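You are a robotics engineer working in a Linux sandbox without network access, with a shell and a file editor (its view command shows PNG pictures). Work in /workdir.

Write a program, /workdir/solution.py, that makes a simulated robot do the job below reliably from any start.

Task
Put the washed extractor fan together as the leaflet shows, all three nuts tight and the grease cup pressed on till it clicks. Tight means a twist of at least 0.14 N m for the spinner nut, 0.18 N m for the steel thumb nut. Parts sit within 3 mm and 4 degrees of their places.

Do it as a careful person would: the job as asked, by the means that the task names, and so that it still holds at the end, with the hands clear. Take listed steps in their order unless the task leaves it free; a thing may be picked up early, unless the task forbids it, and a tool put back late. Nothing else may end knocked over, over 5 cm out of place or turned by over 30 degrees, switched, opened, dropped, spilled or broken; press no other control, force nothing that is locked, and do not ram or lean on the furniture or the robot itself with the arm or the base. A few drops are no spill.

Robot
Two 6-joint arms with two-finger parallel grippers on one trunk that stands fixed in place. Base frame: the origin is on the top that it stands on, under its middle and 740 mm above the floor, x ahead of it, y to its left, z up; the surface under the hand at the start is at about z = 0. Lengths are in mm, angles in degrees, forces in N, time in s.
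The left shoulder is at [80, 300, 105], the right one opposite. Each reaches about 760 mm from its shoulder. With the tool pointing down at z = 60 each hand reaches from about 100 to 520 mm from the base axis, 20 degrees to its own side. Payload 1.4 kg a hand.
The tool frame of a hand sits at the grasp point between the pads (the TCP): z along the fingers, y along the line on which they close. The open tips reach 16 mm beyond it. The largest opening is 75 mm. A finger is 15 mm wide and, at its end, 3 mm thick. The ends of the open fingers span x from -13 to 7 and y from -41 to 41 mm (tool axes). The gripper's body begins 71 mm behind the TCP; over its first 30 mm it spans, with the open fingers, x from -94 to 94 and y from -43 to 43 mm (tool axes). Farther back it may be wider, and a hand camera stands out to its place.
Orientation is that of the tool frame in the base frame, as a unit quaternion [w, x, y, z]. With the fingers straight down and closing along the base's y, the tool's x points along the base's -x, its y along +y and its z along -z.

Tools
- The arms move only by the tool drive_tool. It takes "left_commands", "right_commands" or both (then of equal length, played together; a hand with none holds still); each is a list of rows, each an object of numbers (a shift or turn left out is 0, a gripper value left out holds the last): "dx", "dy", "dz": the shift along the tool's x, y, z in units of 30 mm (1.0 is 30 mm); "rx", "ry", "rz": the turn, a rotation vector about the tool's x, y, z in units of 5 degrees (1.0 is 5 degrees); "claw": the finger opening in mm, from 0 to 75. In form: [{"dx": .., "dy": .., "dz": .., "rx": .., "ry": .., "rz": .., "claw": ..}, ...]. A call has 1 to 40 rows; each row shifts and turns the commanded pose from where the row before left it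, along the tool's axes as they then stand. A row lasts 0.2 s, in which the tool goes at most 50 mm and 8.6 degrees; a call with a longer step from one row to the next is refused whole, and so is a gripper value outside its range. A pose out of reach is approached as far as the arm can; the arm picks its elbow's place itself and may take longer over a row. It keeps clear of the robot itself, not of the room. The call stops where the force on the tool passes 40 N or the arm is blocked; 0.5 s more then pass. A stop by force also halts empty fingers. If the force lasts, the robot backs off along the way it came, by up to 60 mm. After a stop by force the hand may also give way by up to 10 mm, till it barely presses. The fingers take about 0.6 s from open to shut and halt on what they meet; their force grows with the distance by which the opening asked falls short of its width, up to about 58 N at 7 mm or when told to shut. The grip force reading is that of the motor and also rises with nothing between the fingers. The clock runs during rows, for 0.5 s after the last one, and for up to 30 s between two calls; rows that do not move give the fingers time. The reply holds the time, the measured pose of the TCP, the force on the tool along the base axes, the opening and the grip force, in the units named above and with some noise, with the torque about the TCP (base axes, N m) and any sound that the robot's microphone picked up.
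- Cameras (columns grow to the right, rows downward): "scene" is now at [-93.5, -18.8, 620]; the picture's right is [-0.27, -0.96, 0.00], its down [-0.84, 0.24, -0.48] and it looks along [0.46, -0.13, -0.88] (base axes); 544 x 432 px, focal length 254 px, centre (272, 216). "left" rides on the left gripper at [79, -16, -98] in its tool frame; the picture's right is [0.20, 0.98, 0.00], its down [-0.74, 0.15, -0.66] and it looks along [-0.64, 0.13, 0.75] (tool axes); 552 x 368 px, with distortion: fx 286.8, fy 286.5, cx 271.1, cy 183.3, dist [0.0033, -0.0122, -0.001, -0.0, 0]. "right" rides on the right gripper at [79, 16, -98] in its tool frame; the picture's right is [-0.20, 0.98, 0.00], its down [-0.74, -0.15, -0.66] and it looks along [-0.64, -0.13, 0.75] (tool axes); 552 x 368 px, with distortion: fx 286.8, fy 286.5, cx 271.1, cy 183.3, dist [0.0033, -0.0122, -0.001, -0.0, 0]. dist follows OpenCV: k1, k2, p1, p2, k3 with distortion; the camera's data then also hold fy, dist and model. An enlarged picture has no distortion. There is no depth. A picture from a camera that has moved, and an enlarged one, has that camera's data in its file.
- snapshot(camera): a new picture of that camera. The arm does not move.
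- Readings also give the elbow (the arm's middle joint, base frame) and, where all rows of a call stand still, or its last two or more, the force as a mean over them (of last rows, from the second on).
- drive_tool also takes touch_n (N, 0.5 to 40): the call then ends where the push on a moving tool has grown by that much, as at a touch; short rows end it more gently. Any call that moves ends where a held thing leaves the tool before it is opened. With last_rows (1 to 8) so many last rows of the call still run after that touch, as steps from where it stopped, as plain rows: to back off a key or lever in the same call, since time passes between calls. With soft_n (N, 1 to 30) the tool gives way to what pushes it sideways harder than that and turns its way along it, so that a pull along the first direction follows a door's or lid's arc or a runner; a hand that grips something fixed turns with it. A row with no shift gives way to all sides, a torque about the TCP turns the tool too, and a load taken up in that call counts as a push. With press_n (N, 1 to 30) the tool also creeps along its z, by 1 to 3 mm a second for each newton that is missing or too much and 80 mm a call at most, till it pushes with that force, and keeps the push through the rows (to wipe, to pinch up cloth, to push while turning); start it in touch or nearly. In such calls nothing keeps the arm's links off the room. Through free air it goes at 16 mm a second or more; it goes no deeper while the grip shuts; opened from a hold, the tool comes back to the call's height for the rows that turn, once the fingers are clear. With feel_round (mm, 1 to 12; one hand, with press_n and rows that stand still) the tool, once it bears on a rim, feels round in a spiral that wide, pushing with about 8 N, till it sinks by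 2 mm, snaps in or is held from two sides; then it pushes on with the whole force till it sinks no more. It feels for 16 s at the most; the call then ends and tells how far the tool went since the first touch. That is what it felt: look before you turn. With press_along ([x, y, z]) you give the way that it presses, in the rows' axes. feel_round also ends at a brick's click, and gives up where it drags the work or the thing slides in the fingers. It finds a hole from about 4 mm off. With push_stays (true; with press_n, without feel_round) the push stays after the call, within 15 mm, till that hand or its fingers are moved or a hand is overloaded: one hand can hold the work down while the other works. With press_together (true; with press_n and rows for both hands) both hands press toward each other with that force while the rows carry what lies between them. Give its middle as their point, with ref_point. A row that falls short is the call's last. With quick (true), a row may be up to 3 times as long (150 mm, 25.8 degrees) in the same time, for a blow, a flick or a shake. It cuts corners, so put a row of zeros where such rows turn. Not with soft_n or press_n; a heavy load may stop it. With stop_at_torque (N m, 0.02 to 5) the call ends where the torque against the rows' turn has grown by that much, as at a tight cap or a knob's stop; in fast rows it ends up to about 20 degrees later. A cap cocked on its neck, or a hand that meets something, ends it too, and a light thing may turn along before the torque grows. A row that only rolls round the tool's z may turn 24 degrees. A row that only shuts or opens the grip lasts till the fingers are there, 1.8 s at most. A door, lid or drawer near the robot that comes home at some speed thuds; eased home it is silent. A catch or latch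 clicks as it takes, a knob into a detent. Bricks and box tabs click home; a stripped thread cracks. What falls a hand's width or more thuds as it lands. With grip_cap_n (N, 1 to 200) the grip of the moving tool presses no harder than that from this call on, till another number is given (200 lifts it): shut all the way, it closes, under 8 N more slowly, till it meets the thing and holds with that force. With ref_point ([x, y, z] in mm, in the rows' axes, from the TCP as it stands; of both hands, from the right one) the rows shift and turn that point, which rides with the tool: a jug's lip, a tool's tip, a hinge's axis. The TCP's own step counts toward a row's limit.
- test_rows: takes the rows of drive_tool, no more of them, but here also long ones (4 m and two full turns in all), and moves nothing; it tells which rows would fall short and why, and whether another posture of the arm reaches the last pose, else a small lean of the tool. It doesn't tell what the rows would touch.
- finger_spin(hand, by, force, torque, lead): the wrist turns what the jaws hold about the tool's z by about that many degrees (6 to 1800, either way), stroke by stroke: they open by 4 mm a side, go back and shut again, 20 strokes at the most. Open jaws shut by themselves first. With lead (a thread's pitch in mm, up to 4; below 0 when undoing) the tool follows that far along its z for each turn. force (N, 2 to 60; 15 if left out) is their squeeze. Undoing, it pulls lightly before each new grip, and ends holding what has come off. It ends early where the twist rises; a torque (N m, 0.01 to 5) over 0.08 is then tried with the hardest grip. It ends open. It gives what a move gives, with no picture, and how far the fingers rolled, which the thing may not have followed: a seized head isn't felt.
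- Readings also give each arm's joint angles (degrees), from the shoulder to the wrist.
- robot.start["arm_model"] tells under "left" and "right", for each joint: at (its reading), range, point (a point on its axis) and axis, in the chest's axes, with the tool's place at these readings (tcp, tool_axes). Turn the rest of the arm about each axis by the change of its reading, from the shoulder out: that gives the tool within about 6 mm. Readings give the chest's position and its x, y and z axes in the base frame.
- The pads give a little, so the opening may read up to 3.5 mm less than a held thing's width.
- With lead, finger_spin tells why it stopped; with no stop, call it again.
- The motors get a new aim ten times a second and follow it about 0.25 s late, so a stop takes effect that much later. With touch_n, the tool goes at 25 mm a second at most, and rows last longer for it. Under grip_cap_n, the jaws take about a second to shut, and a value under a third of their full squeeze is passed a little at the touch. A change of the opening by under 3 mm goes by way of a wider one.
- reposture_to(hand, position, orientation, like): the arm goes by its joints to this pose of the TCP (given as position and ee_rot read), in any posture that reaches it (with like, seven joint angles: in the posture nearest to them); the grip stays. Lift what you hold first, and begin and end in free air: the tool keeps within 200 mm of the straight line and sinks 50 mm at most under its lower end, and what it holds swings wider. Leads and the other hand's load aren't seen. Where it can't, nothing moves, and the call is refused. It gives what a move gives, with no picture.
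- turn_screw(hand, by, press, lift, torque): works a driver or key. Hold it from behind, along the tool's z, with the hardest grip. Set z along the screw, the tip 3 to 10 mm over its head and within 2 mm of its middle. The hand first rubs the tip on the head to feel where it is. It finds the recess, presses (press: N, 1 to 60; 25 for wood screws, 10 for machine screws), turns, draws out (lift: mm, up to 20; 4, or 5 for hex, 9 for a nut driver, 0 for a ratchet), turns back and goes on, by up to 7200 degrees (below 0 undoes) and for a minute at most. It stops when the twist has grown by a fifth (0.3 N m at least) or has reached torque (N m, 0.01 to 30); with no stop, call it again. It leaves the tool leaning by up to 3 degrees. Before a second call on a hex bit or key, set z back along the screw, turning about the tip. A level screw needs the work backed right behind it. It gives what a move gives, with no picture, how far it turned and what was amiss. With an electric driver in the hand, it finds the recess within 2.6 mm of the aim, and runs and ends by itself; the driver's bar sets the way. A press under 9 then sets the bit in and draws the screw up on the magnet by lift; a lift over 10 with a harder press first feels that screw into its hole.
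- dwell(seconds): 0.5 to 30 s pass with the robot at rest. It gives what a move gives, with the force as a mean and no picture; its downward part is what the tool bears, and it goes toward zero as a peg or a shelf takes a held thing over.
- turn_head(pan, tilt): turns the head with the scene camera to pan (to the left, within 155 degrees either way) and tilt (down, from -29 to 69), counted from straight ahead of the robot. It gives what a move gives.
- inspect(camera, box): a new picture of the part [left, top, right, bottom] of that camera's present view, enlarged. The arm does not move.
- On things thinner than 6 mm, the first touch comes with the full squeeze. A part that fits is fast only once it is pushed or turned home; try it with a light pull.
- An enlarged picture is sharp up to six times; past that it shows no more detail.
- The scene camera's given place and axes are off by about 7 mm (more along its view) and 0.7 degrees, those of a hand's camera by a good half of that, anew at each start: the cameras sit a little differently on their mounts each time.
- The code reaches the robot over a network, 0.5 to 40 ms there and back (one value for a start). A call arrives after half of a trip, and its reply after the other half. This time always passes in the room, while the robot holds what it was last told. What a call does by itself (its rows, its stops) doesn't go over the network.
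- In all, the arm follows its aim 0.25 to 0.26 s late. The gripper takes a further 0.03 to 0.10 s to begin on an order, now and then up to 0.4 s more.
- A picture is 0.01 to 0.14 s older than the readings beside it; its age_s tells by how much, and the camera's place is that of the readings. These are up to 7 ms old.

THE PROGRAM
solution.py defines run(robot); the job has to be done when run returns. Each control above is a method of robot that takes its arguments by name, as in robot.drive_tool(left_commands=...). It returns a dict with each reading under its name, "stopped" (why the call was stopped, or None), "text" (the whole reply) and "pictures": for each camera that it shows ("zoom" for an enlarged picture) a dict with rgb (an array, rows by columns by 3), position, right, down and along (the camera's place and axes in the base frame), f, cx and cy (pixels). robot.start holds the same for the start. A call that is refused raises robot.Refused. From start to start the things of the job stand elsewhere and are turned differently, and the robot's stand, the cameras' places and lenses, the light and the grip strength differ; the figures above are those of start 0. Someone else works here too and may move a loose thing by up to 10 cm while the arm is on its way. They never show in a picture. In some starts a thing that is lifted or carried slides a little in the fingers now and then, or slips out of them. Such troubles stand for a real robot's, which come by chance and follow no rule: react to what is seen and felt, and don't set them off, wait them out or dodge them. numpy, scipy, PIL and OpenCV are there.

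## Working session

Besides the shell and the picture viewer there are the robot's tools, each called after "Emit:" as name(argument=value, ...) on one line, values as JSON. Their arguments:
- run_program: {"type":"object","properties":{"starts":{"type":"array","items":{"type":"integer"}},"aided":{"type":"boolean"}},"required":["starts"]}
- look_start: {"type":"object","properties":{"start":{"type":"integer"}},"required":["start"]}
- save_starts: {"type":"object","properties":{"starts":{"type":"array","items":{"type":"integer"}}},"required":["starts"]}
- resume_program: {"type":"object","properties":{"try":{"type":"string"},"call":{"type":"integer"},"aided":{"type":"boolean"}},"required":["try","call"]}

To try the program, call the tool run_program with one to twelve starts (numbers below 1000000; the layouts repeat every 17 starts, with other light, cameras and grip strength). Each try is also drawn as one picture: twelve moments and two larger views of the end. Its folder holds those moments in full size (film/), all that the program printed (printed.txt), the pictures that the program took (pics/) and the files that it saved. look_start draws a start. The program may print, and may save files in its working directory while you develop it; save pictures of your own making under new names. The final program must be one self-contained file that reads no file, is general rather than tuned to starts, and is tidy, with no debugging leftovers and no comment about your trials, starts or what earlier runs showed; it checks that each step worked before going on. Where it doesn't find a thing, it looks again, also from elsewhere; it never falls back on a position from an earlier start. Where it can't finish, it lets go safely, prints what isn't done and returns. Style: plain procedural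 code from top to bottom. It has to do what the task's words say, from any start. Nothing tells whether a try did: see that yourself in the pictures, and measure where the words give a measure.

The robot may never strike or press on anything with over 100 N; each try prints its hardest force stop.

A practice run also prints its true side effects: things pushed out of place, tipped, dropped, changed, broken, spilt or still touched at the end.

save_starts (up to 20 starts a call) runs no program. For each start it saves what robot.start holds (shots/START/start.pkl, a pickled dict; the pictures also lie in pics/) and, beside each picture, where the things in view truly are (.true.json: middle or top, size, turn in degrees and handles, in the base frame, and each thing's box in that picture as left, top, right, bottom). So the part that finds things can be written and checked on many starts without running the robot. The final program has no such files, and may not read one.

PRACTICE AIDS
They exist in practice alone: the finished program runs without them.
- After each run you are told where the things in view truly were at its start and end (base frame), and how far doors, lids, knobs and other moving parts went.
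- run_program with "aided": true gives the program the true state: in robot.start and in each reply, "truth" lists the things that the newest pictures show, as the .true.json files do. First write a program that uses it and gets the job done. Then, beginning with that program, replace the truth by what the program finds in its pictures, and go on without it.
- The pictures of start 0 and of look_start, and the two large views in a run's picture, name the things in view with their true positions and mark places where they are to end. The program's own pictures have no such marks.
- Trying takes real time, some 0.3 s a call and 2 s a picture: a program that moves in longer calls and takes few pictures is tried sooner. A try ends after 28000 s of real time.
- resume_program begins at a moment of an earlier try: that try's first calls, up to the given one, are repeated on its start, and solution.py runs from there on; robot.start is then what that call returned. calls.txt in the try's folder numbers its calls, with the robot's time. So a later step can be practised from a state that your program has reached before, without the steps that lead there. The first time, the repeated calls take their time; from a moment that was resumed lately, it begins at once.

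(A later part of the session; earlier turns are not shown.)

```bash
cd /workdir/src; cat 40_motion.py 50_calib.py 55_rest.py
```

```text
# ---------------------------------------------------------------- moving the arms

STIFFNESS = np.array([80.0, 80.0, 80.0, 10.0, 10.0, 10.0])  # N m a radian
SWIVEL_PLAY = 0.14
WEIGHT = {'spacer': 0.05, 'wheel': 1.0, 'spinner': 0.15, 'cowl': 1.0, 'guard': 1.0, 'thumb': 0.35, 'cup': 0.2}  # N
PARKED = {hand: np.array([0.0, -40.0, 95.0, 50.0, 0.0, -100.0 * side]) for hand, side in SIDE.items()}
STRETCHED = {hand: np.array([0.0, 15.0, 45.0, 45.0, 0.0, -100.0 * side]) for hand, side in SIDE.items()}
READY = np.array([0.0, -25.0, 85.0, 72.0, 0.0, 0.0])


def take_readings(reply):
    S['read'] = reply
    for hand, side in SIDE.items():
        j = reply[hand + '_joint angles']
        q = np.array([-side * j[0], j[1], j[3], j[4], side * (j[5] - 90), side * j[6]])
        tcp = forward(hand, q)[:3, 3]
        J = np.stack([(forward(hand, q + 0.1 * e)[:3, 3] - tcp) * 10 for e in np.eye(6)], 1)
        q = q + J.T @ np.linalg.solve(J @ J.T + 12 * np.eye(3), reply[hand + '_position'] - tcp)
        turned = q[0] - S['q'].get(hand, q)[0]
        S['play'][hand] = float(np.clip(S['play'].get(hand, 0) - turned, -SWIVEL_PLAY, SWIVEL_PLAY))
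        S['q'][hand] = q


def act(name, **arguments):
    try:
        reply = getattr(S['robot'], name)(**arguments)
    except S['robot'].Refused as refusal:
        raise RuntimeError('%s was refused: %s' % (name, refusal))
    if 'left_position' in reply:
        take_readings(reply)
    if 'click' in reply['text'] and 'cup' in S['held'].values():
        S['clicked'] = True
    dbg_call(name, arguments, reply)  #DBG
    return reply


def opening(hand):
    return S['read'][hand + '_grip_width']


def strain(hand, q, point, force, twist=0.0):
    """How far the aim must lie from the joints q for an upward force at a point of the tool and a twist about the upright."""
    T = forward(hand, q)
    moves = [forward(hand, q + 0.1 * e) @ inv(T) for e in np.eye(6)]
    work = [force * (apply(M @ T, point) - apply(T, point))[2] / 1000 + twist * M[1, 0] for M in moves]
    return np.degrees(np.array(work) / np.radians(0.1) / STIFFNESS)


def dead_band(hand):
    """By how much friction keeps each joint short of its aim."""
    reach = norm((S['read'][hand + '_position'] - arm_base(hand))[:2])
    return np.array([0.25, 0.11 + reach / 740, 0.45, 0.4, 0.36, 0.33])


def sag(hand, q):
    name = S['held'][hand]
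    return strain(hand, q, middle(name, S['grip'][hand]), WEIGHT[kind(name)]) if name else np.zeros(6)


def aim_of(hand):
    """The joints as commanded; at the start and after a call that was cut short they are set anew."""
    if S['aim'][hand] is None:
        q, side = S['q'][hand] + sag(hand, S['q'][hand]), SIDE[hand]
        T, like = forward(hand, q), [-side * q[0], q[1], 0, q[2], q[3], 90 + side * q[4], side * q[5]]
        try:
            act('reposture_to', hand=hand, position=T[:3, 3].tolist(), like=[float(v) for v in like],
                orientation=np.roll(Rotation.from_matrix(T[:3, :3]).as_quat(), 1).tolist())
        except RuntimeError:
            q = S['q'][hand]
        S['aim'][hand] = q
    return S['aim'][hand]


def lead_of(hand):
    """By how much the joints' aim pulls against their friction."""
    return aim_of(hand) - S['q'][hand] - sag(hand, S['q'][hand])


def row_between(A, B):
    D = inv(A) @ B
    return dict(zip(('dx', 'dy', 'dz', 'rx', 'ry', 'rz'), np.r_[D[:3, 3] / 30, turn_of(D) / 5].tolist()))


def drive(hand, aims, pace=30.0, spin=7.5, claw=None, rest=0, **options):
    """Commands these joints one after another, at most pace mm and spin degrees a row.

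    False where turning a nut was cut short; any other stop is an error."""
    corners = [aim_of(hand)] + list(aims)
    way = corners[:1]
    for a, b in zip(corners, corners[1:]):
        way += list(np.linspace(a, b, int(abs(b - a).max() / 4) + 2)[1:])
    poses = [forward(hand, q) for q in way]
    clock = np.cumsum([0] + [max(norm(B[:3, 3] - A[:3, 3]) / pace, norm(turn_of(inv(A) @ B)) / spin, 1e-6)
                             for A, B in zip(poses, poses[1:])])
    poses = [forward(hand, [np.interp(t, clock, joint) for joint in np.transpose(way)])
             for t in np.linspace(0, clock[-1], int(clock[-1]) + 2)]
    rows = [row_between(A, B) if aims else {} for A, B in zip(poses, poses[1:])] + [{} for _ in range(rest)]
    if claw is not None:
        rows[0]['claw'] = float(np.clip(claw, 0, 75))
    if spin > 8.5:
        options['quick'] = True
    for first in range(0, len(rows), 40):
        S['aim'][hand] = None
        reply = act('drive_tool', **{hand + '_commands': rows[first:first + 40]}, **options)
        if 'stop_at_torque' in options and any(word in (reply['stopped'] or '') for word in ('torque', 'held thing')):
            return False
        if reply['stopped']:
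            raise RuntimeError(reply['stopped'])
        if 'out of reach' in reply['text']:
            raise RuntimeError('the %s arm fell short' % hand)
    S['aim'][hand] = way[-1]
    return True


def follow(hand, way, pace=30.0, push=0.0, **options):
    """Takes the joints along a way, each aimed a little ahead against its friction, pushing down by so many N."""
    band = dead_band(hand)
    aims, lead, last = [], np.clip(lead_of(hand), -band, band), S['q'][hand]
    for q in way:
        lead = np.clip(lead + 4 * (q - last), -0.85 * band, 0.85 * band)
        aims.append(q + lead + sag(hand, q) + (strain(hand, q, FINGER_TIP, -push) if push else 0))
        last = q
    return drive(hand, aims, pace, **options)


def straight(hand, A, B):
    count = int(max(norm(B[:3, 3] - A[:3, 3]) / 4, norm(turn_of(inv(A) @ B)) / 5)) + 1
    return [joints_for(hand, blend(A, B, (k + 1) / count)) for k in range(count)]


def glide(hand, T, pace=10.0, **options):
    return follow(hand, straight(hand, tool_now(hand), T), pace, **options)


def lean_on(hand, lead, **options):
    """Aims the joints so far from where they are."""
    aim_of(hand)
    drive(hand, [S['q'][hand] + sag(hand, S['q'][hand]) + lead], **options)


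def settle(hand, T, points=(FINGER_TIP,), within=0.6, tries=12):
    """Corrects the aim till these points of the tool are where pose T has them.

    The last bit is left to the shoulder, for the height, and to the wrist, which have the finest steps."""
    where = lambda pose_: apply(pose_, points) * [1, 1, 0.4]
    for count in range(tries):
        q, now = joints_now(hand), tool_now(hand)
        miss, askew = where(T) - where(now), norm(turn_of(inv(now) @ T)) > 1.0 + 0.08 * count
        if norm(miss).max() < within * (1 + count / 20) and not askew:
            break
        lack = joints_for(hand, T) - q
        if askew or norm(miss).max() > 3.5:
            lack *= abs(lack) > 0.12
        else:
            J = np.stack([(where(true_tool(hand, q + e)) - where(now)).ravel() for e in np.diag([0, 1, 0, 1, 1, 1])], 1)
            lack = np.linalg.solve(J.T @ J + 0.3 * np.eye(6), J.T @ miss.ravel())
            lack *= abs(lack) * abs(J).max(0) > 0.35 * within
        way, lead = np.sign(lack), lead_of(hand)
        lean_on(hand, np.clip(np.where(way, way * np.maximum(way * lead, 0.6 * dead_band(hand)) + 0.85 * lack, 0.3 * lead), -3, 3))
    dbg('   settle', count, miss.ravel() / np.tile([1, 1, 0.4], len(points)))  #DBG


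def dip(hand, depth):
    """Lowers the hand by the shoulder alone, which at the studs' height moves it straight down."""
    reach = norm((S['read'][hand + '_position'] - arm_base(hand))[:2]) - 20
    lean_on(hand, np.eye(6)[1] * (dead_band(hand) + np.degrees(depth / reach)), pace=2.5)


def set_claw(hand, width, force=200):
    drive(hand, [], claw=width, rest=1, grip_cap_n=force)


def park(hand):
    if not S['parked'][hand]:
        follow(hand, route(hand, READY) + [PARKED[hand]], 40)
        S['parked'][hand] = True


def wake(hand):
    park(OTHER[hand])
    if S['parked'][hand]:
        S['parked'][hand] = False
        follow(hand, [READY], 40, spin=12)


# ---------------------------------------------------------------- keeping clear of things

HAND_BODY = np.vstack([grid(np.linspace(-94, 94, 11), np.linspace(-43, 43, 5), (-71,)),
                       grid((-94, -45, 0, 50, 104), (-48, 0, 48), (-100, -135)), grid((-85, 0), (-40, 40), (-180, -230))])
HAND_BALLS = np.vstack([np.linspace(a, b, 5) * [1, side, 1, 1] for side in (1, -1) for a, b in
                        (((-3, 32, 8, 21), (-3, 55, -66, 21)), ((-81, 44, -64, 33), (-16, 34, -46, 33)))] + [(85, 0, -105, 32)])


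def finger_points(width):
    slices = np.array(FINGER_SLICES, float)[::-1]
    points = []
    for z in (16, 8, -2, -11, -25, -40, -58):
        x0, x1, thick = (np.interp(z, slices[:, 3], slices[:, i]) for i in range(3))
        points += [(x, side * (width / 2 + y), z) for x in np.linspace(x0, x1, 2 + int((x1 - x0) / 14))
                   for y in (0, thick) for side in (1, -1)]
    return np.array(points)


def tube_gap(points, inner, outer, foot, top, x=0.0, y=0.0):
    radius = np.hypot(points[:, 0] - x, points[:, 1] - y)
    side, over = np.maximum(radius - outer, inner - radius), np.maximum(points[:, 2] - top, foot - points[:, 2])
    return np.hypot(np.maximum(side, 0), np.maximum(over, 0)) + np.minimum(np.maximum(side, over), 0)


def box_gap(points, low, high):
    out = np.maximum(np.array(low) - points, points - np.array(high))
    return norm(np.maximum(out, 0)) + np.minimum(out.max(1), 0)


def gap(points, skip=(), ground=True):
    """The least distance from these points to the things, the robot's feet, the table and the bounds of the work place."""
    gaps = [tube_gap(points, -9, 24, 0, 700), tube_gap(points, -9, 50, 0, 25)]
    gaps += [tube_gap(points - arm_base(hand), -9, 55, 0, 145) for hand in SIDE]
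    on_board = apply(inv(S['board']), points)
    gaps.append(-box_gap(on_board, (-600, -700, -900), (380, 690, 900)))
    if ground:
        gaps += [points[:, 2], box_gap(on_board, (-160, -450, -50), (160, 450, BOARD_TOP))]
    for name, T in S['at'].items():
        if name in skip:
            continue
        local = apply(inv(T), points)
        if name == 'leaflet':
            gaps.append(box_gap(local, (-210, -10, -400), (210, 300, 0)))
            continue
        if name == 'plate' and ground:
            gaps.append(box_gap(local, (-115, -100, 0), (115, 100, 12)))
        if norm(local[:, :2]).min() < shape_of(name)['radius'] + 60:
            gaps += [tube_gap(local, a, b, foot, top, x, y) for x, y, a, b, foot, top in cover(name)['veils']]
    return float(min(g.min() for g in gaps))


def self_gap(hand, q):
    """How far the hand is from where the arm would halt to keep off its own foot, its upper arm or the trunk."""
    shoulder, elbow, wrist, _, tool = links(hand, q)
    arm = np.vstack([np.linspace(elbow[:3, 3], wrist[:3, 3], 6), np.linspace(wrist[:3, 3], apply(tool, [-44, 0, -90]), 4)])
    points, gaps = apply(tool, HAND_BALLS[:, :3]), [norm(arm[:, :2]).min() - 70]
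    for a, b, radius in ((arm_base(hand) + [18, -80, 43], arm_base(hand) + [18, 80, 43], 15),
                         (shoulder[:3, 3], apply(shoulder, [-62, 0, UPPER_ARM]), 35), (0 * UP, 700 * UP, 15)):
        along = np.clip((points - a) @ (b - a) / norm(b - a) ** 2, 0, 1)
        gaps.append((norm(points - a - along[:, None] * (b - a)) - HAND_BALLS[:, 3] - radius).min())
    return min(gaps)


def carried_points(hand, width=None):
    points = [HAND_BODY, finger_points(opening(hand) if width is None else width)]
    if S['held'][hand]:
        points.append(apply(S['grip'][hand], hull(S['held'][hand])))
    return np.vstack(points)


def raised(hand, T, rise):
    """The pose T lifted, leaning outward as far as the wrist needs for it, and drawn outward as far as the upper arm does."""
    outward = rz(heading(T[:3, 3] - arm_base(hand)))
    least = min(self_gap(hand, joints_for(hand, T)) - 1, 9)
    for away, lean in itertools.product(range(0, int(rise) + 1, 8), range(0, 61, 3)):
        lifted = pose(outward @ ry(-lean) @ outward.T @ T[:3, :3], T[:3, 3] + outward @ [away, 0, rise])
        q = joints_for(hand, lifted)
        if leeway(q) > 1.5 and self_gap(hand, q) > least:
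            return lifted
    raise RuntimeError('the %s hand cannot rise here' % hand)


def lift(hand, rise, pace=6.0):
    T = tool_now(hand)
    follow(hand, [joints_for(hand, raised(hand, T, z)) for z in np.linspace(0, rise, int(rise / 5) + 2)[1:]], pace)


def route(hand, goal):
    """The lowest way of the joints to goal on which the hand and its load keep clear of everything."""
    start, points = S['q'][hand], carried_points(hand)
    room = lambda q: min(gap(apply(true_tool(hand, q), points)), self_gap(hand, q) + 3)
    ladders = []
    for q in (start, goal):
        ladder = [q]
        for rise in range(20, 281, 20):
            try:
                T = raised(hand, true_tool(hand, q), rise)
            except RuntimeError:
                break
            if T[2, 3] > 380 or room(joints_for(hand, T)) < min(room(q) - 3, 8):
                break
            ladder.append(joints_for(hand, T))
        ladders.append(ladder)
    best = (-1e9, None)
    for i, j in sorted(itertools.product(*(range(0, len(ladder)) for ladder in ladders)), key=sum):
        a, b = ladders[0][i], ladders[1][j]
        if (i > 2 and i % 2) or (j > 2 and j % 2):
            continue
        count = int(max(abs(b - a)[:4].max() / 2, abs(b - a).max() / 5)) + 3
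        least = 1e9
        for t in sorted(np.linspace(0, 1, count), key=lambda t: (t * 7.3) % 1):
            least = min(least, room(a + (b - a) * t))
            if least <= best[0]:
                break
        if least > best[0]:
            best = (least, ladders[0][1:i + 1] + ladders[1][j::-1])
        if least > 16 or (count < 9 and least > min(room(start), room(goal)) - 2):
            return best[1]
    if best[0] < 6:
        raise RuntimeError('no clear way for the %s arm' % hand)
    return best[1]


def travel(hand, goal, claw=None):
    """Takes the arm through free air to the joints goal."""
    wake(hand)
    follow(hand, route(hand, goal), 25.0 if S['held'][hand] else 40.0, claw=claw)


# ---------------------------------------------------------------- calibration

ERROR_SPREAD = np.array([1, 0.7, 0.7, 3, 2, 2, 12, 10, 6, 0.8, 0.8, 0.01, 0.6, 0.6, 5, 0.25, 0.25, 0.25])


def in_view(hand, T, point):
    x, y, z = apply(inv(T @ S['mount'][hand]), point)
    return z > 50 and abs(x / z) < 0.45 and -0.45 < y / z < 0.05


def view_postures(hand, target, count):
    """Postures, as unlike each other as may be, from which the hand's camera sees a point."""
    chance, points, found = S['chance'], carried_points(hand, 75), []
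    for _ in range(6000):
        swivel = heading(target - arm_base(hand)) + chance.uniform(-50, 50)
        place = arm_base(hand) + rz(swivel) @ [chance.uniform(170, 430), 0, chance.uniform(150, 240)]
        T = pose(rz(swivel) @ ry(-chance.uniform(0, 28)) @ rx(chance.uniform(-15, 15)) @ rz(chance.uniform(-100, 100)) @ DOWN, place)
        over_board = abs(apply(inv(S['board']), place)[1]) < 450 and place[0] > 130
        if over_board and in_view(hand, T, target) and leeway(joints_for(hand, T)) > 3 and gap(apply(T, points)) > 40:
            found.append(joints_for(hand, T))
            if len(found) == 8 * count:
                break
    unlike = lambda a, b: norm((a - b) / [15, 12, 15, 10, 10, 45])
    chosen = found[:1]
    while len(chosen) < min(count, len(found)):
        chosen.append(max(found, key=lambda q: min(unlike(q, c) for c in chosen)))
    return sorted(chosen, key=lambda q: q[5])


def fit_mount(hand, pictures):
    """Finds how the camera sits on the hand from the fingers' outline."""
    M = inv(CAMERA_MOUNT[hand])
    guesses = []
    for depth in range(-12, 13, 3):
        score = sum(slide(p, finger_shape(hand, p['opening']), shift(z=depth) @ M, 55) for p in pictures)
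        guesses.append((score.max(), [*(best_shift(score) * (118 + depth) / pictures[0]['f']), depth, 0, 0, 0]))
    layers = [(p, finger_shape(hand, p['opening']), lambda x: step(x) @ M) for p in pictures]
    x, marks = align(layers, [5, 5, 5, 0.35, 0.35, 0.35], 1.2, max(guesses)[1], rounds=9)
    dbg('mount', hand, x, marks); dbg_draw('mount', layers, x)  #DBG
    if np.mean([mark[0] for mark in marks]) < 0.5:
        raise RuntimeError('the %s fingers are not seen' % hand)
    S['mount'][hand] = inv(step(x) @ M)


def fit_arm(hand, sights):
    """Finds the arm's errors from sights: (joints, true pose of the tool, the point that was looked at)."""
    def misses(errors):
        rows = []
        for q, T, point in sights:
            E = true_tool(hand, q, errors) @ inv(T)
            rows += [(apply(E, point) - point) / 0.6, turn_of(E) / 0.14]
        return np.concatenate(rows + [errors / ERROR_SPREAD])

    errors = S['errors'][hand].copy()
    for turn in range(5):
        miss = misses(errors)
        J = np.stack([(misses(errors + 0.01 * e) - miss) * 100 for e in np.eye(len(errors))], 1)
        off = norm(miss[:-len(errors)].reshape(-1, 6)) / np.sqrt(6)
        weight = np.r_[np.repeat(1 / np.sqrt(1 + (off / 2) ** 2 * (turn > 0)), 6), np.ones(len(errors))]
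        errors -= np.linalg.lstsq(J * weight[:, None], miss * weight, rcond=None)[0]
    dbg('arm', hand, errors, off)  #DBG
    S['errors'][hand] = errors
    return off


def calibrate(hand):
    """Looks at the plate from many postures to learn where the hand truly is."""
    survey()
    plate, views, finger_views = S['at']['plate'], [], []
    for k, q in enumerate(view_postures(hand, apply(plate, 40 * UP), 10)):
        travel(hand, q, claw=(75, 24, 75, 48)[k % 4])
        act('dwell', seconds=0.5)
        views.append((joints_now(hand), photo(hand, apply(plate, hull('plate')), 25)))
        if k < 6:
            picture = photo(hand, apply(tool_now(hand), grid((6,), (-50, 50), (20, -30))), 6)
            finger_views.append(dict(picture, opening=opening(hand), mask=np.zeros_like(picture['mask'])))
    if len(views) < 4 or plate_has_moved():
        raise RuntimeError('the %s hand got no steady view of the plate' % hand)
    fit_mount(hand, finger_views)
    sights, centre = [], np.array([0, 0, 60.0])
    for q, picture in views:
        M = inv(picture['pose']) @ plate
        M = pose(swing(apply(M, centre), apply(slid(picture, SHAPES['plate'], M, 45), centre))) @ M
        layers = [(picture, SHAPES['plate'], lambda x: M @ step(x))]
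        x, marks = align(layers, [20, 20, 20, 5, 5, 5], 5, rounds=10)
        marks[0][0] < 0.7 and dbg('  sight', q, x, marks)  #DBG
        if marks[0][0] > 0.55:
            sights.append((q, plate @ inv(M @ step(x)) @ inv(S['mount'][hand]), apply(plate, [0, 0, 40])))
    if len(sights) < 4 or np.median(fit_arm(hand, sights)) > 2.5:
        S['errors'][hand] = np.zeros(18)
        raise RuntimeError('the %s arm could not be calibrated' % hand)
    S['hands'].append(hand)


# ---------------------------------------------------------------- how a loose part may lie

FOOT = {'spacer': 12, 'wheel': 62, 'spinner': 15, 'cowl': 80, 'guard': 85, 'thumb': 7, 'cup': 27}  # radius it stands on
SMALL = ('spacer', 'spinner', 'thumb', 'cup')
# other ways to lie on flat ground: tilt, height of the middle
TIPPED = {'spacer': [(90, 12)], 'spinner': [(90, 15), (180, 10)], 'thumb': [(46, 10.6), (90, 13), (180, 8)], 'cup': [(90, 27), (180, 16)]}
SPINS = {'wheel': range(0, 72, 4), 'guard': range(0, 180, 2)}


def ground_under(point, overhang=0.0):
    """The height of the flat ground under a point, or within so many mm of it."""
    x, y, _ = apply(inv(S['at']['plate']), point)
    if 'guard' in S['fitted'] and np.hypot(x, y) < 85:
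        return S['at']['guard'][2, 3] + 4.3
    if max(abs(x) - 115, abs(y) - 100) < overhang:
        return S['at']['plate'][2, 3] + 12
    x, y, _ = apply(inv(S['board']), point)
    return BOARD_TOP if max(abs(x) - 160, abs(y) - 450) < overhang else 0.0


def ways_to_lie(name, point):
    """The axis, and the height of the middle, for each way in which a part can rest about here."""
    half, foot, ground = shape_of(name)['height'] / 2, FOOT[kind(name)], ground_under(point, 0.6 * shape_of(name)['radius'])
    ways = [(UP, ground + half)]
    local = apply(inv(S['board']), point)[:2]
    beyond = abs(local) - [160, 450]
    for axis in (0, 1):
        if beyond[axis] > -4 and beyond.max() < foot + 6 and ground <= BOARD_TOP and kind(name) != 'thumb':
            drop = BOARD_TOP + 3 * (name == 'wheel')
            for span in {foot + max(beyond[axis] - back, 0) for back in (0, 6)}:
                slope = np.arcsin(drop / span)
                ways.append((UP * np.cos(slope) + S['board'][:3, axis] * np.sign(local[axis]) * np.sin(slope),
                             BOARD_TOP - (span - foot) * np.sin(slope) + half * np.cos(slope)))
    for tilt, height in TIPPED.get(kind(name), ()):
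        turns = (0,) if tilt == 180 else range(0, 180 if name == 'spacer' else 360, 20)
        ways += [(rz(turn) @ ry(tilt) @ UP, ground + height) for turn in turns]
    return ways


def covers(picture, name):
    return [(shape, place(None)) for _, shape, place in scenery(picture, [name])]


def covered(points, eye, name):
    """Which of these points are in or behind something other than the named part."""
    out = np.zeros(len(points), bool)
    for other, T in S['at'].items():
        local, origin = apply(inv(T), points), apply(inv(T), eye)
        if other == 'leaflet':
            x, y, _ = (local + (origin - local) * (local[:, 2:] / (local[:, 2:] - origin[2]))).T
            out |= (local[:, 2] < 0) & (abs(x) < 215) & (y < 302)
        elif other != name:
            label = [(x, -90, -9, 10, 12, 22) for x in range(-40, 41, 10)] * (other == 'plate')
            out |= hidden(cover(other)['veils'] + label, origin, local, 2)
    return out


def has_colour(picture, name, points):
    """Whether the picture shows the part's colour round each of these points."""
    around = ring(min(0.7 * shape_of(name)['radius'], 14), 0, 16)
    if not len(points):
        return np.zeros(0, bool)
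    red, green, blue = np.median(sample(picture['rgb'], project(picture, points[:, None] + around)), 1).T + 4
    warm, reddish = red > 2 * blue, red * blue > green * green
    return {'spacer': (red > 1.5 * green) & reddish, 'cup': warm & ~reddish}.get(name, ~warm)


def sure(picture, name, fit):
    found, share, proof, T = fit
    return found > 0.6 and share > 0.4 and proof > max(0.4 * share, 0.25) and has_colour(picture, name, middle(name, T)[None])[0]


def slid_over_table(picture, name, T, reach):
    """How well a part matches a picture within reach mm of pose T, and the pose at which it does."""
    centre = middle(name, T)
    per_mm = picture['f'] / max(apply(inv(picture['pose']), centre)[2], 60)
    score = slide(picture, shape_of(name), inv(picture['pose']) @ T, int(min(reach * per_mm, 110)) + 1, covers(picture, name))
    return score.max(), shift(*at_height(picture, project(picture, centre) + best_shift(score), centre[2]) - centre) @ T


def refined(picture, name, T, lean):
    """The marks, the last as a share of its girth, and the pose of a part that lies at about T."""
    half = shift(z=shape_of(name)['height'] / 2)
    place = lambda x: shift(*x[:3]) @ T @ half @ pose(rot(x[3:])) @ inv(half)
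    layers = [(picture, shape_of(name), lambda x: inv(picture['pose']) @ place(x))] + scenery(picture, [name])
    x, marks = align(layers, [4, 4, 3, lean, lean, 3], 2, rounds=8)
    return *marks[0][:2], marks[0][2] / (2 * np.pi * shape_of(name)['radius']), place(x)


def match(picture, name, point, reach, known=None, witness=None):
    """The best fit of a part whose middle is seen within reach mm of a point.

    A witness, a picture from elsewhere, helps to tell which way it lies."""
    half = shift(z=shape_of(name)['height'] / 2)
    guesses = [] if known is None else [known]
    for axis, height in ways_to_lie(name, point):
        place = at_height(picture, project(picture, point), height)
        guesses += [pose(swing(UP, axis) @ rz(spin), place) @ inv(half) for spin in SPINS.get(name, (0,))]
    ranked = [T for _, T in sorted((slid_over_table(picture, name, T, reach) for T in guesses), key=lambda option: -option[0])]
    fits = []
    for T in ranked[:4] + [T for T in ranked[4:] if tilt_of(T) < 1 or T is known][:2]:
        fit = refined(picture, name, T, 2.5 if tilt_of(T) < 12 else 5)
        second = refined(witness, name, slid_over_table(witness, name, fit[3], 10)[1], 2)[2] if witness else 0
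        fits.append((fit[2] + second - 0.15 * (tilt_of(T) > 36), fit))
    return max(fits, key=lambda option: option[0])[1]
```

```bash
cd /workdir/src; cat 60_survey.py 70_handle.py
```

```text
# ---------------------------------------------------------------- finding the things

BY_SIZE = ('cowl', 'guard', 'wheel', 'cup', 'spacer', 'spinner', 'thumb 1', 'thumb 2')


def panorama():
    """The scene camera's view of the table, pieced together from enlarged pictures."""
    height, width = S['start']['pictures']['scene']['rgb'].shape[:2]
    boxes = [[[i * width // 4, j * height // 4, (i + 1) * width // 4, (j + 1) * height // 4] for i in range(4)] for j in range(3)]
    tiles = [[add_gradients(dict(act('inspect', camera='scene', box=box)['pictures']['zoom'])) for box in row] for row in boxes]
    first = tiles[0][0]
    axes = Rotation.from_matrix(np.stack([first[axis] for axis in ('right', 'down', 'along')], 1))
    S.setdefault('scene', pose(axes.as_matrix(), first['position']))
    picture = dict(first, pose=S['scene'], camera='scene', grain=np.median([tile['grain'] for row in tiles for tile in row]))
    for layer in ('rgb', 'gx', 'gy'):
        picture[layer] = np.vstack([np.hstack([tile[layer] for tile in row]) for row in tiles])
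    picture['mask'] = mask_robot(picture)
    dbg_panorama(picture)  #DBG
    return picture


def table_grid(pitch, z):
    return np.stack(np.meshgrid(np.arange(-80.0, 760, pitch), np.arange(-780.0, 780, pitch), [z]), -1)[:, :, 0]


def sweep(picture, shape, places):
    """How well a shape's circles and lines match the picture, with the shape at each of these places."""
    points, ways, _ = outline(dict(shape, walls=()), UP, shape['radius'] / 4)
    eye = inv(picture['pose'])
    seen = apply(eye, places).astype(np.float32)
    pitch = norm(places[0, 1] - places[0, 0])
    A, B = edge_field(picture, max(1.5, round(0.55 * pitch * picture['f'] / picture['pose'][2, 3])))
    score = np.zeros(places.shape[:2], np.float32)
    for point, way in zip(np.float32(points @ eye[:3, :3].T), np.float32(ways @ eye[:3, :3].T)):
        depth = np.maximum(seen[..., 2] + point[2], 5)
        x, y = (seen[..., 0] + point[0]) / depth, (seen[..., 1] + point[1]) / depth
        a, b = way[1] - y * way[2], x * way[2] - way[0]
        uv = np.stack([x * picture['f'] + picture['cx'], y * picture['f'] + picture['cy']], -1)
        score += (sample(A, uv) * (a * a - b * b) + sample(B, uv) * 2 * a * b) / (a * a + b * b + 1e-6)
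    return score / len(points)


def peaks(score, places, apart):
    """The places at which the score is highest within so many steps, the best first."""
    top = (score >= cv2.dilate(score, np.ones((2 * apart + 1, 2 * apart + 1), np.uint8))) & (score > 0.01)
    return places[top][np.argsort(-score[top])][:400]


def find_board(picture):
    places = table_grid(4, BOARD_TOP)
    red, green, blue = np.moveaxis(sample(picture['rgb'], project(picture, places)).astype(np.float32), -1, 0)
    bluish = np.float32((blue > 1.2 * red + 3) & (blue > green))
    options = []
    for yaw in range(-20, 21):
        x, y = np.meshgrid(np.arange(-320, 321, 4), np.arange(-480, 481, 4))
        inside = (abs(np.stack([x, y], -1) @ rz(yaw)[:2, :2]) < [160, 450]).all(-1)
        score = cv2.filter2D(bluish, -1, np.float32(inside / inside.sum()), borderType=cv2.BORDER_CONSTANT)
        options.append((score.max(), pose(rz(yaw), places.reshape(-1, 3)[score.argmax()] * [1, 1, 0])))
    share, S['board'] = max(options, key=lambda option: option[0])
    dbg('board', share, S['board'])  #DBG
    if share < 0.3:
        raise RuntimeError('the board is not found')


def find_plate(picture):
    """Finds the plate roughly: its middle by the rings that show on it, then its turn by its outline."""
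    top = next((name for name in ('guard', 'cowl') if name in S['fitted']), 'plate')
    lift = 0 if top == 'plate' else SEATS[top][2, 3]
    rings = dict(radius=60, circles=[(0, 0, r, z + lift) for x, _, r, z in SHAPES[top]['circles'] if x == 0 and r > 15])
    places, eye, options = table_grid(3, BOARD_TOP), inv(picture['pose']), []
    for place, yaw in itertools.product(peaks(sweep(picture, rings, places), places, 8)[:4], range(0, 360, 3)):
        M = eye @ pose(rz(yaw), place)
        score = slide(picture, SHAPES['plate'], M, 8, [(cover(name), M @ SEATS[name]) for name in S['fitted']], 3)
        options.append((score.max(), pose(rz(yaw), at_height(picture, project(picture, place) + best_shift(score), BOARD_TOP))))
    if not options:
        raise RuntimeError('the plate is not found')
    return max(options, key=lambda option: option[0])[1]


def level(picture, plate):
    """Corrects the scene camera's pose so that the board lies flat on the table, and places the plate on it."""
    board, eye = S['board'], picture['pose']
    close = photo('scene', apply(plate, hull('plate')), 15)
    layers = [(picture, SHAPES['board'], lambda x: inv(eye @ step(x[:6])) @ board @ step(x[6:12]))]
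    layers += [(p, SHAPES['plate'], lambda x: inv(eye @ step(x[:6])) @ plate @ step(x[12:18])) for p in (picture, close)]
    x, marks = align(layers, [6, 6, 10, 0.7, 0.7, 0.7, 15, 15, 0.01, 0.01, 0.01, 2, 15, 15, 0.5, 1, 1, 3], 10, rounds=12)
    dbg('level', x, marks[:3]); dbg_draw('level', layers[2:3], x)  #DBG
    if min(marks[0][0], marks[2][0]) < 0.45:
        raise RuntimeError('the plate is not found')
    S['scene'] = picture['pose'] = eye @ step(x[:6])
    S['board'], S['at']['plate'] = board @ step(x[6:12]), plate @ step(x[12:18])


def find_leaflet(picture):
    """Finds the leaflet, which leans back behind the board, so that the hands keep off it."""
    places, options = table_grid(6, 0), []
    for yaw in range(-9, 10, 3):
        T = pose(S['board'][:3, :3] @ rz(yaw - 90) @ rx(60))
        score = sweep(picture, dict(radius=120, lines=apply(T, SHAPES['leaflet']['lines'])), places)
        score *= apply(inv(S['board']), places)[..., 0] > 120
        options.append((score.max(), shift(*places.reshape(-1, 3)[score.argmax()]) @ T))
    S['at']['leaflet'] = max(options, key=lambda option: option[0])[1]
    dbg('leaflet', [o[0] for o in options], S['at']['leaflet'], dbg_truth('leaflet'))  #DBG


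def plate_fit(picture, plate, spread):
    """The marks and the pose of the plate, with what is fitted on it, within about so many mm of a pose."""
    at = lambda x: inv(picture['pose']) @ plate @ step(x)
    layers = [(picture, SHAPES['plate'], at)] + scenery(picture, ['plate'] + S['fitted'])
    layers += [(picture, cover(name), lambda x, name=name: at(x) @ SEATS[name]) for name in S['fitted']]
    x, marks = align(layers, spread * np.array([1, 1, 0.02, 0.1, 0.1, 0.5]), spread, rounds=8)
    return *marks[0], plate @ step(x)


def plate_has_moved(whole=None):
    """Checks the plate's place and follows it if it has moved; with a view of the whole table, however far."""
    old = S['at']['plate']
    picture = whole or photo('scene', apply(old, hull('plate')), 20)
    still, best = plate_fit(picture, old, 0.02), plate_fit(picture, old, 5)
    if whole and max(still[0], best[0]) < 0.7:
        best = max(best, plate_fit(picture, find_plate(picture), 8), key=lambda fit: fit[2])
    moved = best[0] > 0.6 and best[2] > 1.15 * max(still[2], 0) + 40
    (moved or still[0] < 0.65) and dbg('plate', moved, still[:3], best[:3], inv(old) @ best[3], dbg_truth('plate'))  #DBG
    if moved:
        new = best[3] @ pose(rz(180 * ((inv(old) @ best[3])[0, 0] < 0)))
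        for name in ['plate'] + S['fitted']:
            S['at'][name] = new @ inv(old) @ S['at'][name]
    elif still[0] < 0.45 and still[1] > 0.1:
        raise RuntimeError('the plate is not where it was')
    return moved


def search(picture, name):
    """Looks for a loose part all over a picture; gives its pose or None."""
    shape, eye = shape_of(name), picture['pose'][:3, 3]
    grounds = [BOARD_TOP / 2] + [ground_under(S['at']['plate'][:3, 3])] * ('guard' in S['fitted'])
    fits = []
    for ground in grounds:
        places = table_grid(2 if kind(name) in SMALL or name == 'wheel' else 4, ground)
        rings = dict(radius=min(shape['radius'], 40), circles=[circle for circle in shape['circles'] if circle[0] == 0])
        points = peaks(sweep(picture, rings, places), places, 5) + UP * shape['height'] / 2
        points = points[has_colour(picture, name, points) & ~covered(points, eye, name)]
        for point in [point for point in points if abs(ground_under(point) - ground) < 30][:5]:
            fits.append(match(picture, name, point, 14 if name == 'cowl' else 6))
            dbg('  try', name, point, fits[-1])  #DBG
    doubts = lambda T: sum(norm(T[:3, 3] - point) < 15 for point in S['not there'])
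    return max([fit for fit in fits if sure(picture, name, fit)], key=lambda fit: fit[2] - 0.2 * doubts(fit[3]), default=[None])[-1]


def review(picture, wanted):
    """Checks the loose parts' places against a picture, and looks for the wanted ones and those that have gone."""
    loose = [name for name in BY_SIZE if name not in S['fitted'] and name not in S['held'].values()]
    gone = []
    for name in [name for name in loose if name in S['at'] and picture['camera'] == 'scene']:
        fit = refined(picture, name, slid_over_table(picture, name, S['at'][name], 8)[1], 2.5)
        if sure(picture, name, fit):
            S['at'][name] = fit[3]
        elif visible(picture, shape_of(name), inv(picture['pose']) @ S['at'][name], covers(picture, name))[-1] > 0.6:
            dbg('gone', name, fit)  #DBG
            gone.append(name)
            del S['at'][name]
    for name in [name for name in loose if name not in S['at'] and name in (*wanted, *gone)]:
        T = search(picture, name)
        dbg('found', name, T, dbg_truth(name))  #DBG
        if T is not None:
            S['at'][name] = T
            S['hand view'].pop(name, None)


def other_views():
    """Pictures of what the parked arms hide and then, from the hands, of the whole work place."""
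    try:
        for hand in SIDE:
            follow(hand, [STRETCHED[hand]], 40)
        picture = panorama()
    finally:
        for hand in SIDE:
            follow(hand, [PARKED[hand]], 40)
    yield picture
    targets = [*apply(S['at']['plate'], ring(130, 0, 4)), *(arm_base(hand) + [60, 90 * side, 0] for hand, side in SIDE.items()),
               *apply(S['board'], grid((-130, 130), (-450, -225, 0, 225, 450), (0,)))]
    for target in targets if S['hands'] else ():
        hand = nearest_hands(target)[0]
        for q in view_postures(hand, target, 2):
            travel(hand, q, claw=75)
            yield photo(hand, target, 160)


def survey(*wanted):
    """Brings the places of the plate and the loose parts up to date, and looks from elsewhere for wanted ones that do not show."""
    for hand in SIDE:
        park(hand)
    picture = panorama()
    if 'plate' not in S['at']:
        find_board(picture)
        level(picture, find_plate(picture))
        find_leaflet(picture)
    plate_has_moved(picture)
    for picture in itertools.chain([picture], other_views()):
        review(picture, wanted)
        if all(name in S['at'] for name in wanted):
            break


def locate(name):
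    """The pose of a loose part, after a close look at how it lies."""
    survey(name)
    if name not in S['at']:
        raise RuntimeError('the %s is not found' % name)
    T = S['at'][name]
    picture = S['scene view'][name] = photo('scene', apply(T, hull(name)), 20)
    fit = match(picture, name, middle(name, T), 6, T, S['hand view'].get(name))
    dbg('locate', name, fit, dbg_truth(name)); dbg_show('locate' + name, picture, name, fit[3])  #DBG
    if sure(picture, name, fit):
        S['at'][name] = fit[3]
    return S['at'][name]


# ---------------------------------------------------------------- picking up and putting down

# how high the fingertips are on a part, and how wide it is there
GRASPS = {'spacer': (2.0, 24), 'wheel': (21.0, 40), 'spinner': (3.5, 30), 'cowl': (68.0, 3),
          'guard': (7.0, 44), 'thumb': (4.0, 26), 'cup': (14.0, 54)}
SEATS = {'spacer': shift(z=36), 'wheel': shift(z=46), 'spinner': shift(z=78), 'cowl': shift(z=12), 'guard': shift(z=102),
         'thumb 1': shift(STUD_X, 0, 107), 'thumb 2': shift(-STUD_X, 0, 107), 'cup': shift(z=107)}
# how far over its seat a part first meets what it goes on
ENTRY = {'spacer': 54, 'wheel': 44, 'spinner': 12, 'cowl': 86, 'guard': 18, 'thumb': 13, 'cup': 15}
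# how far over its seat it comes to rest by itself
STOP = {'spinner': 6.5, 'thumb': 7.0, 'cup': 6.0}
LEANS = (10, 15, 5, 20, 25, 0, 30)


def seat_of(name):
    return S['at']['plate'] @ SEATS[name]


def grasp_of(name, lean, side=1):
    """The pose of a part in the frame of the tool that holds it, leaning against its axis by so much."""
    if abs(lean) > 45:
        return shift(z=11) @ inv(pose(ry(-lean) @ DOWN, [0, 0, shape_of(name)['height'] / 2 + 2 * (kind(name) == 'thumb')]))
    height = GRASPS[kind(name)][0] + 6.3 * abs(np.sin(np.radians(lean)))
    return shift(*FINGER_TIP) @ inv(pose(ry(-lean) @ DOWN, [0, side * 80 * (name == 'cowl'), height]))


def sides_of(name):
    return (1, -1) if name == 'cowl' else (1,)


def wide_for(name, spare):
    return min(75.0, GRASPS[kind(name)][1] + 2 * spare)


def failures(hand, T, turn=360.0):
    """How often this hand has failed to pick something up at about this place, turned by at most so much from pose T."""
    return sum(who == hand and norm(T[:2, 3] - F[:2, 3]) < 90 and norm(turn_of(inv(F) @ T)) < turn for who, F in S['failed grasps'])


def ease(hand, T, name, spare, rise):
    """How well the open hand can be at pose T, and so far above it; below zero it cannot."""
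    q, width = joints_for(hand, T), wide_for(name, spare)
    high = q if leeway(q) < 2.5 else joints_for(hand, shift(z=rise) @ T)
    reach = min(leeway(q), leeway(high))
    if reach < 2.5:
        return reach - 100
    fingers = apply(T, finger_points(width))
    room = min(gap(fingers + 8 * UP, skip=[name], ground=False) - 2, gap(apply(T, HAND_BODY), skip=[name]) - 6,
               (min(self_gap(hand, q), self_gap(hand, high)) - 6) / 2)
    if room < 0 or gap(fingers, skip=[name]) < -0.5:
        return min(room, 0) - 1
    return (1 + min(reach, 10) / 10 + min(room, 8) / 6 - abs(q[5]) / 300 - abs(q[4]) / 200) * 0.7 ** failures(hand, T, 18)


def best_turn(hand, name, place, grip, turns, spare, rise, shown=0.0):
    """Of the tool poses that hold a part at place, turned about its axis, the easiest, and how easy it is.

    shown is the worth of a view between the fingers for the scene camera."""
    def worth(T):
        easy = ease(hand, T, name, spare, rise)
        across = abs(unit((S['scene'] - T)[:2, 3]) @ T[:2, 1])
        return easy * (1 - shown * np.clip(across / 0.4 - 1, 0, 1))

    tools = [place @ pose(rz(turn)) @ inv(grip) for turn in turns]
    return max(((worth(T), T) for T in tools), key=lambda option: option[0])


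def best_offer(hand, name, grip):
    turns = (0, 180) if name == 'guard' else range(0, 360, 10)
    return best_turn(hand, name, seat_of(name), grip, turns, 5, ENTRY[kind(name)] + 10, 0.15 * (kind(name) in SMALL))


def plan_grasp(hand, name, place):
    """How easy it is to take a part at this place so that the hand can also fit it, and the tool pose for that."""
    best = (0, None)
    for rank, lean in enumerate(LEANS):
        for side, spin in itertools.product(sides_of(name), range(0, 180, 10) if name == 'guard' else (0,)):
            grip = grasp_of(name, lean, side) @ pose(rz(spin))
            putting = best_offer(hand, name, grip)[0] * 0.96 ** rank
            if putting > best[0]:
                taking, T = best_turn(hand, name, place, grip, (0, 180) if name == 'guard' else range(0, 360, 10), 9, 12)
                best = max(best, (min(taking * 1.2 * 0.96 ** rank, putting), T), key=lambda option: option[0])
    return best


def sight(hand, name, reach):
    """Finds a resting part anew with the hand's camera."""
    T = S['at'][name]
    picture = photo(hand, apply(T, hull(name)), reach + 6)
    fit = match(picture, name, middle(name, T), reach, T, S['scene view'].get(name))
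    dbg('sight', name, fit, dbg_truth(name)); dbg_show('sight' + name, picture, name, fit[3])  #DBG
    if fit[0] < 0.58 or fit[1] < 0.25:
        S['not there'].append(S['at'].pop(name)[:3, 3])
        raise RuntimeError('the %s is not where it was' % name)
    S['at'][name], S['hand view'][name] = fit[3], picture
    return fit[3]


def grips(hand, name):
    """Whether the shut fingers stand as far apart as they do on this part."""
    return opening(hand) > 1 and abs(opening(hand) + 1.2 - GRASPS[kind(name)][1]) < 4


def check_hold(hand):
    """Measures how the part sits in the fingers, in which it may have slid or swung."""
    name, pad, eye = S['held'][hand], shift(z=10), inv(S['mount'][hand])
    if not grips(hand, name):
        raise RuntimeError('the %s has left the fingers' % name)
    shape, old = shape_of(name), S['grip'][hand]
    picture = photo(hand, apply(tool_now(hand) @ old, hull(name)), 14)
    moved = lambda x: pad @ step(x) @ inv(pad) @ old
    slips = [np.array([x, 0, z, 0, pitch, 0.0]) for x, z, pitch in grid(range(-9, 10, 3), range(-3, 13, 3), range(-24, 25, 4))]
    slips.sort(key=lambda x: -slide(picture, shape, eye @ moved(x), 0, blur=5).max())
    fits = []
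    for slip in [np.zeros(6)] + slips[:3]:
        x, marks = align([(picture, shape, lambda x: eye @ moved(slip + x))], [2, 0.5, 2, 4 if name == 'cowl' else 1.5, 3, 2], 3, rounds=9)
        fits.append((marks[0][2] * (1 if slip.any() else 1.15), marks[0][0], slip + x))
    _, found, slip = max(fits, key=lambda fit: fit[0])
    dbg('hold', name, slip, found, [f[0] for f in fits], opening(hand), dbg_truth(name)); dbg_show('hold' + name, picture, name, tool_now(hand) @ moved(slip))  #DBG
    if found < 0.5:
        raise RuntimeError('the %s is not held as it should be' % name)
    S['grip'][hand] = moved(slip)


def pick(hand, name, tool):
    """Takes hold of a part with the tool at about this pose, and lifts it."""
    planned = S['at'][name]
    S['failed grasps'].append((hand, tool))
    depth = apply(planned, hull(name))[:, 2].max() - apply(tool, FINGER_TIP)[2]
    travel(hand, joints_for(hand, raised(hand, tool, depth + 35)), claw=75)
    for rise, reach in ((depth + 6, 18), (3, 5)):
        seen = sight(hand, name, reach)
        if tilt_of(seen, planned[:3, 2]) > 14:
            raise RuntimeError('the %s lies otherwise than it seemed' % name)
        spin = wrap(heading((inv(planned) @ seen)[:3, 0]), 180) if name == 'guard' else 0
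        upright = np.eye(3) if kind(name) in SMALL and tilt_of(seen) < 8 else swing(planned[:3, 2], seen[:3, 2])
        goal = pose(upright @ rz(spin), middle(name, seen)) @ shift(*-middle(name, planned)) @ tool
        glide(hand, raised(hand, goal, rise), 10 if reach > 5 else 6, claw=wide_for(name, 9))
    settle(hand, goal, within=0.8)
    dbg('grasp', name, apply(inv(goal) @ tool_now(hand), FINGER_TIP) - FINGER_TIP, S['read'][hand + '_wrist_force'], S['q'][hand])  #DBG
    set_claw(hand, 0)
    if not grips(hand, name):
        raise RuntimeError('the fingers missed the %s' % name)
    grip = inv(tool_now(hand)) @ S['at'].pop(name)
    del S['hand view'][name]
    between = middle(name, inv(tool) @ planned)[1] - middle(name, grip)[1]
    S['held'][hand], S['grip'][hand] = name, shift(y=between) @ grip
    lift(hand, 22)
    check_hold(hand)
    S['failed grasps'].pop()


def let_go(hand, place):
    """Opens the fingers, leaves the part at place and draws the hand up clear of it."""
    name, T = S['held'][hand], tool_now(hand)
    S['held'][hand], S['at'][name] = None, place
    lean_on(hand, 0)
    set_claw(hand, wide_for(name, 6))
    lift(hand, max(apply(place, hull(name))[:, 2].max() - apply(T, FINGER_TIP)[2], 0) + 16)


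def lower_till_it_rests(hand, T, spare=6.0):
    """Lowers the tool to pose T and on till the part is borne; gives how far over T it has ended."""
    glide(hand, shift(z=2) @ T, 5)
    for depth in np.arange(1.5, spare + 1, 2.5):
        glide(hand, shift(z=-depth) @ T, 2)
        over = (apply(tool_now(hand), FINGER_TIP) - apply(T, FINGER_TIP))[2]
        if over + depth > 1.8:
            break
    return over


def room_for(name, points):
    plate = box_gap(apply(inv(S['at']['plate']), points), (-115, -100, -20), (115, 100, 20)).min()
    return min(gap(points + 5 * UP, skip=[name], ground=False), plate)


def free_spots(name, hand, near):
    """Places on flat ground in the hand's reach where a part would stand clear, the handiest first."""
    radius, spots = 85 if name == 'guard' else shape_of(name)['radius'], []
    rim = np.vstack([ring(r, 0, 20) for r in np.linspace(0, radius, 2 + int(radius / 25))])
    fitter = arm_base(nearest_hands(seat_of(name)[:3, 3])[0])
    for point in grid(np.arange(60, 500, 20), np.arange(-560, 561, 20), (0,)):
        beyond = abs(apply(inv(S['board']), point)[:2]) - [160, 450]
        point[2] = BOARD_TOP * (beyond[0] < 0)
        flat = beyond[1] < -25 and (beyond[0] < -25 or radius + 12 < beyond[0] < 110)
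        if flat and 150 < norm(point - arm_base(hand)) < 540 + 60 * (name == 'cowl'):
            room = min(room_for(name, rim + point), 45)
            if room > 10:
                spots.append((abs(norm(point - fitter) - 300) + 0.3 * norm(point - near) - 3 * room, point))
    return [point for _, point in sorted(spots, key=lambda spot: spot[0])]


def landings(hand, name, grip, spots):
    """Tool poses that set a part, so held, down on these spots as upright as the wrist can get it."""
    lean = np.degrees(np.arctan2(grip[0, 2], -grip[2, 2]))
    up = ry(-np.clip(lean, -34, 36)) @ -UP if abs(lean) > 36 else grip[:3, 2]
    low = (apply(grip, hull(name)) @ up).min()
    centre = middle(name, grip)
    sole = pose(swing(UP, up), centre + up * (low - centre @ up))
    for spot in spots:
        turns = [turn for turn in range(0, 360, 10) if name != 'guard'
                 or room_for(name, apply(pose(rz(turn), spot) @ inv(sole) @ grip, hull(name))) > 8]
        easy, tool = best_turn(hand, name, shift(*spot), sole, turns, 6, 25) if turns else (0, None)
        if easy > 0:
            yield tool


def move_nearer(name, least):
    """Sets a part that lies awkwardly on a better spot, if a grasp of more than the least ease can do that."""
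    place, fitters = S['at'][name], nearest_hands(seat_of(name)[:3, 3])
    tilt = tilt_of(place)
    grasps = []
    for hand, lean, side in itertools.product(fitters, range(-180, 180, 5), sides_of(name)):
        for higher in (0, 2.5, 5)[:1 if tilt < 15 else 3] if abs(abs(lean) - tilt) < 42 else ():
            easy, T = best_turn(hand, name, shift(z=higher) @ place, grasp_of(name, lean, side), range(0, 360, 10), 9, 12)
            if easy > least:
                awkward = max(abs(lean - 5) - 20, 0) / 8 + higher / 4 + failures(hand, place) / 2
                grasps.append((easy + (hand == fitters[0]) - awkward, hand, T))
                break
    spots = {hand: free_spots(name, hand, place[:3, 3])[:60] for hand in fitters}
    for _, hand, T in sorted(grasps, key=lambda option: -option[0])[:12]:
        for tool in itertools.islice(landings(hand, name, inv(T) @ place, spots[hand]), 12):
            landed = tool @ inv(T) @ place
            if tilt_of(landed) > 15 or plan_grasp(fitters[0], name, landed)[0] > least:
                dbg('move', name, hand, inv(T) @ place, landed)  #DBG
                pick(hand, name, T)
                put_down(hand, sorted(spots[hand], key=lambda spot: norm(spot - middle(name, landed))))
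                return True
    return False


def put_down(hand, spots):
    """Puts the held part down on the first of these spots that will do."""
    name = S['held'][hand]
    tool = next(landings(hand, name, S['grip'][hand], spots), None)
    if tool is None:
        raise RuntimeError('there is no place to put the %s down' % name)
    travel(hand, joints_for(hand, raised(hand, tool, 22)))
    over = lower_till_it_rests(hand, tool, 9)
    dbg('put down', name, over, tool @ S['grip'][hand])  #DBG
    let_go(hand, tool @ S['grip'][hand])
```

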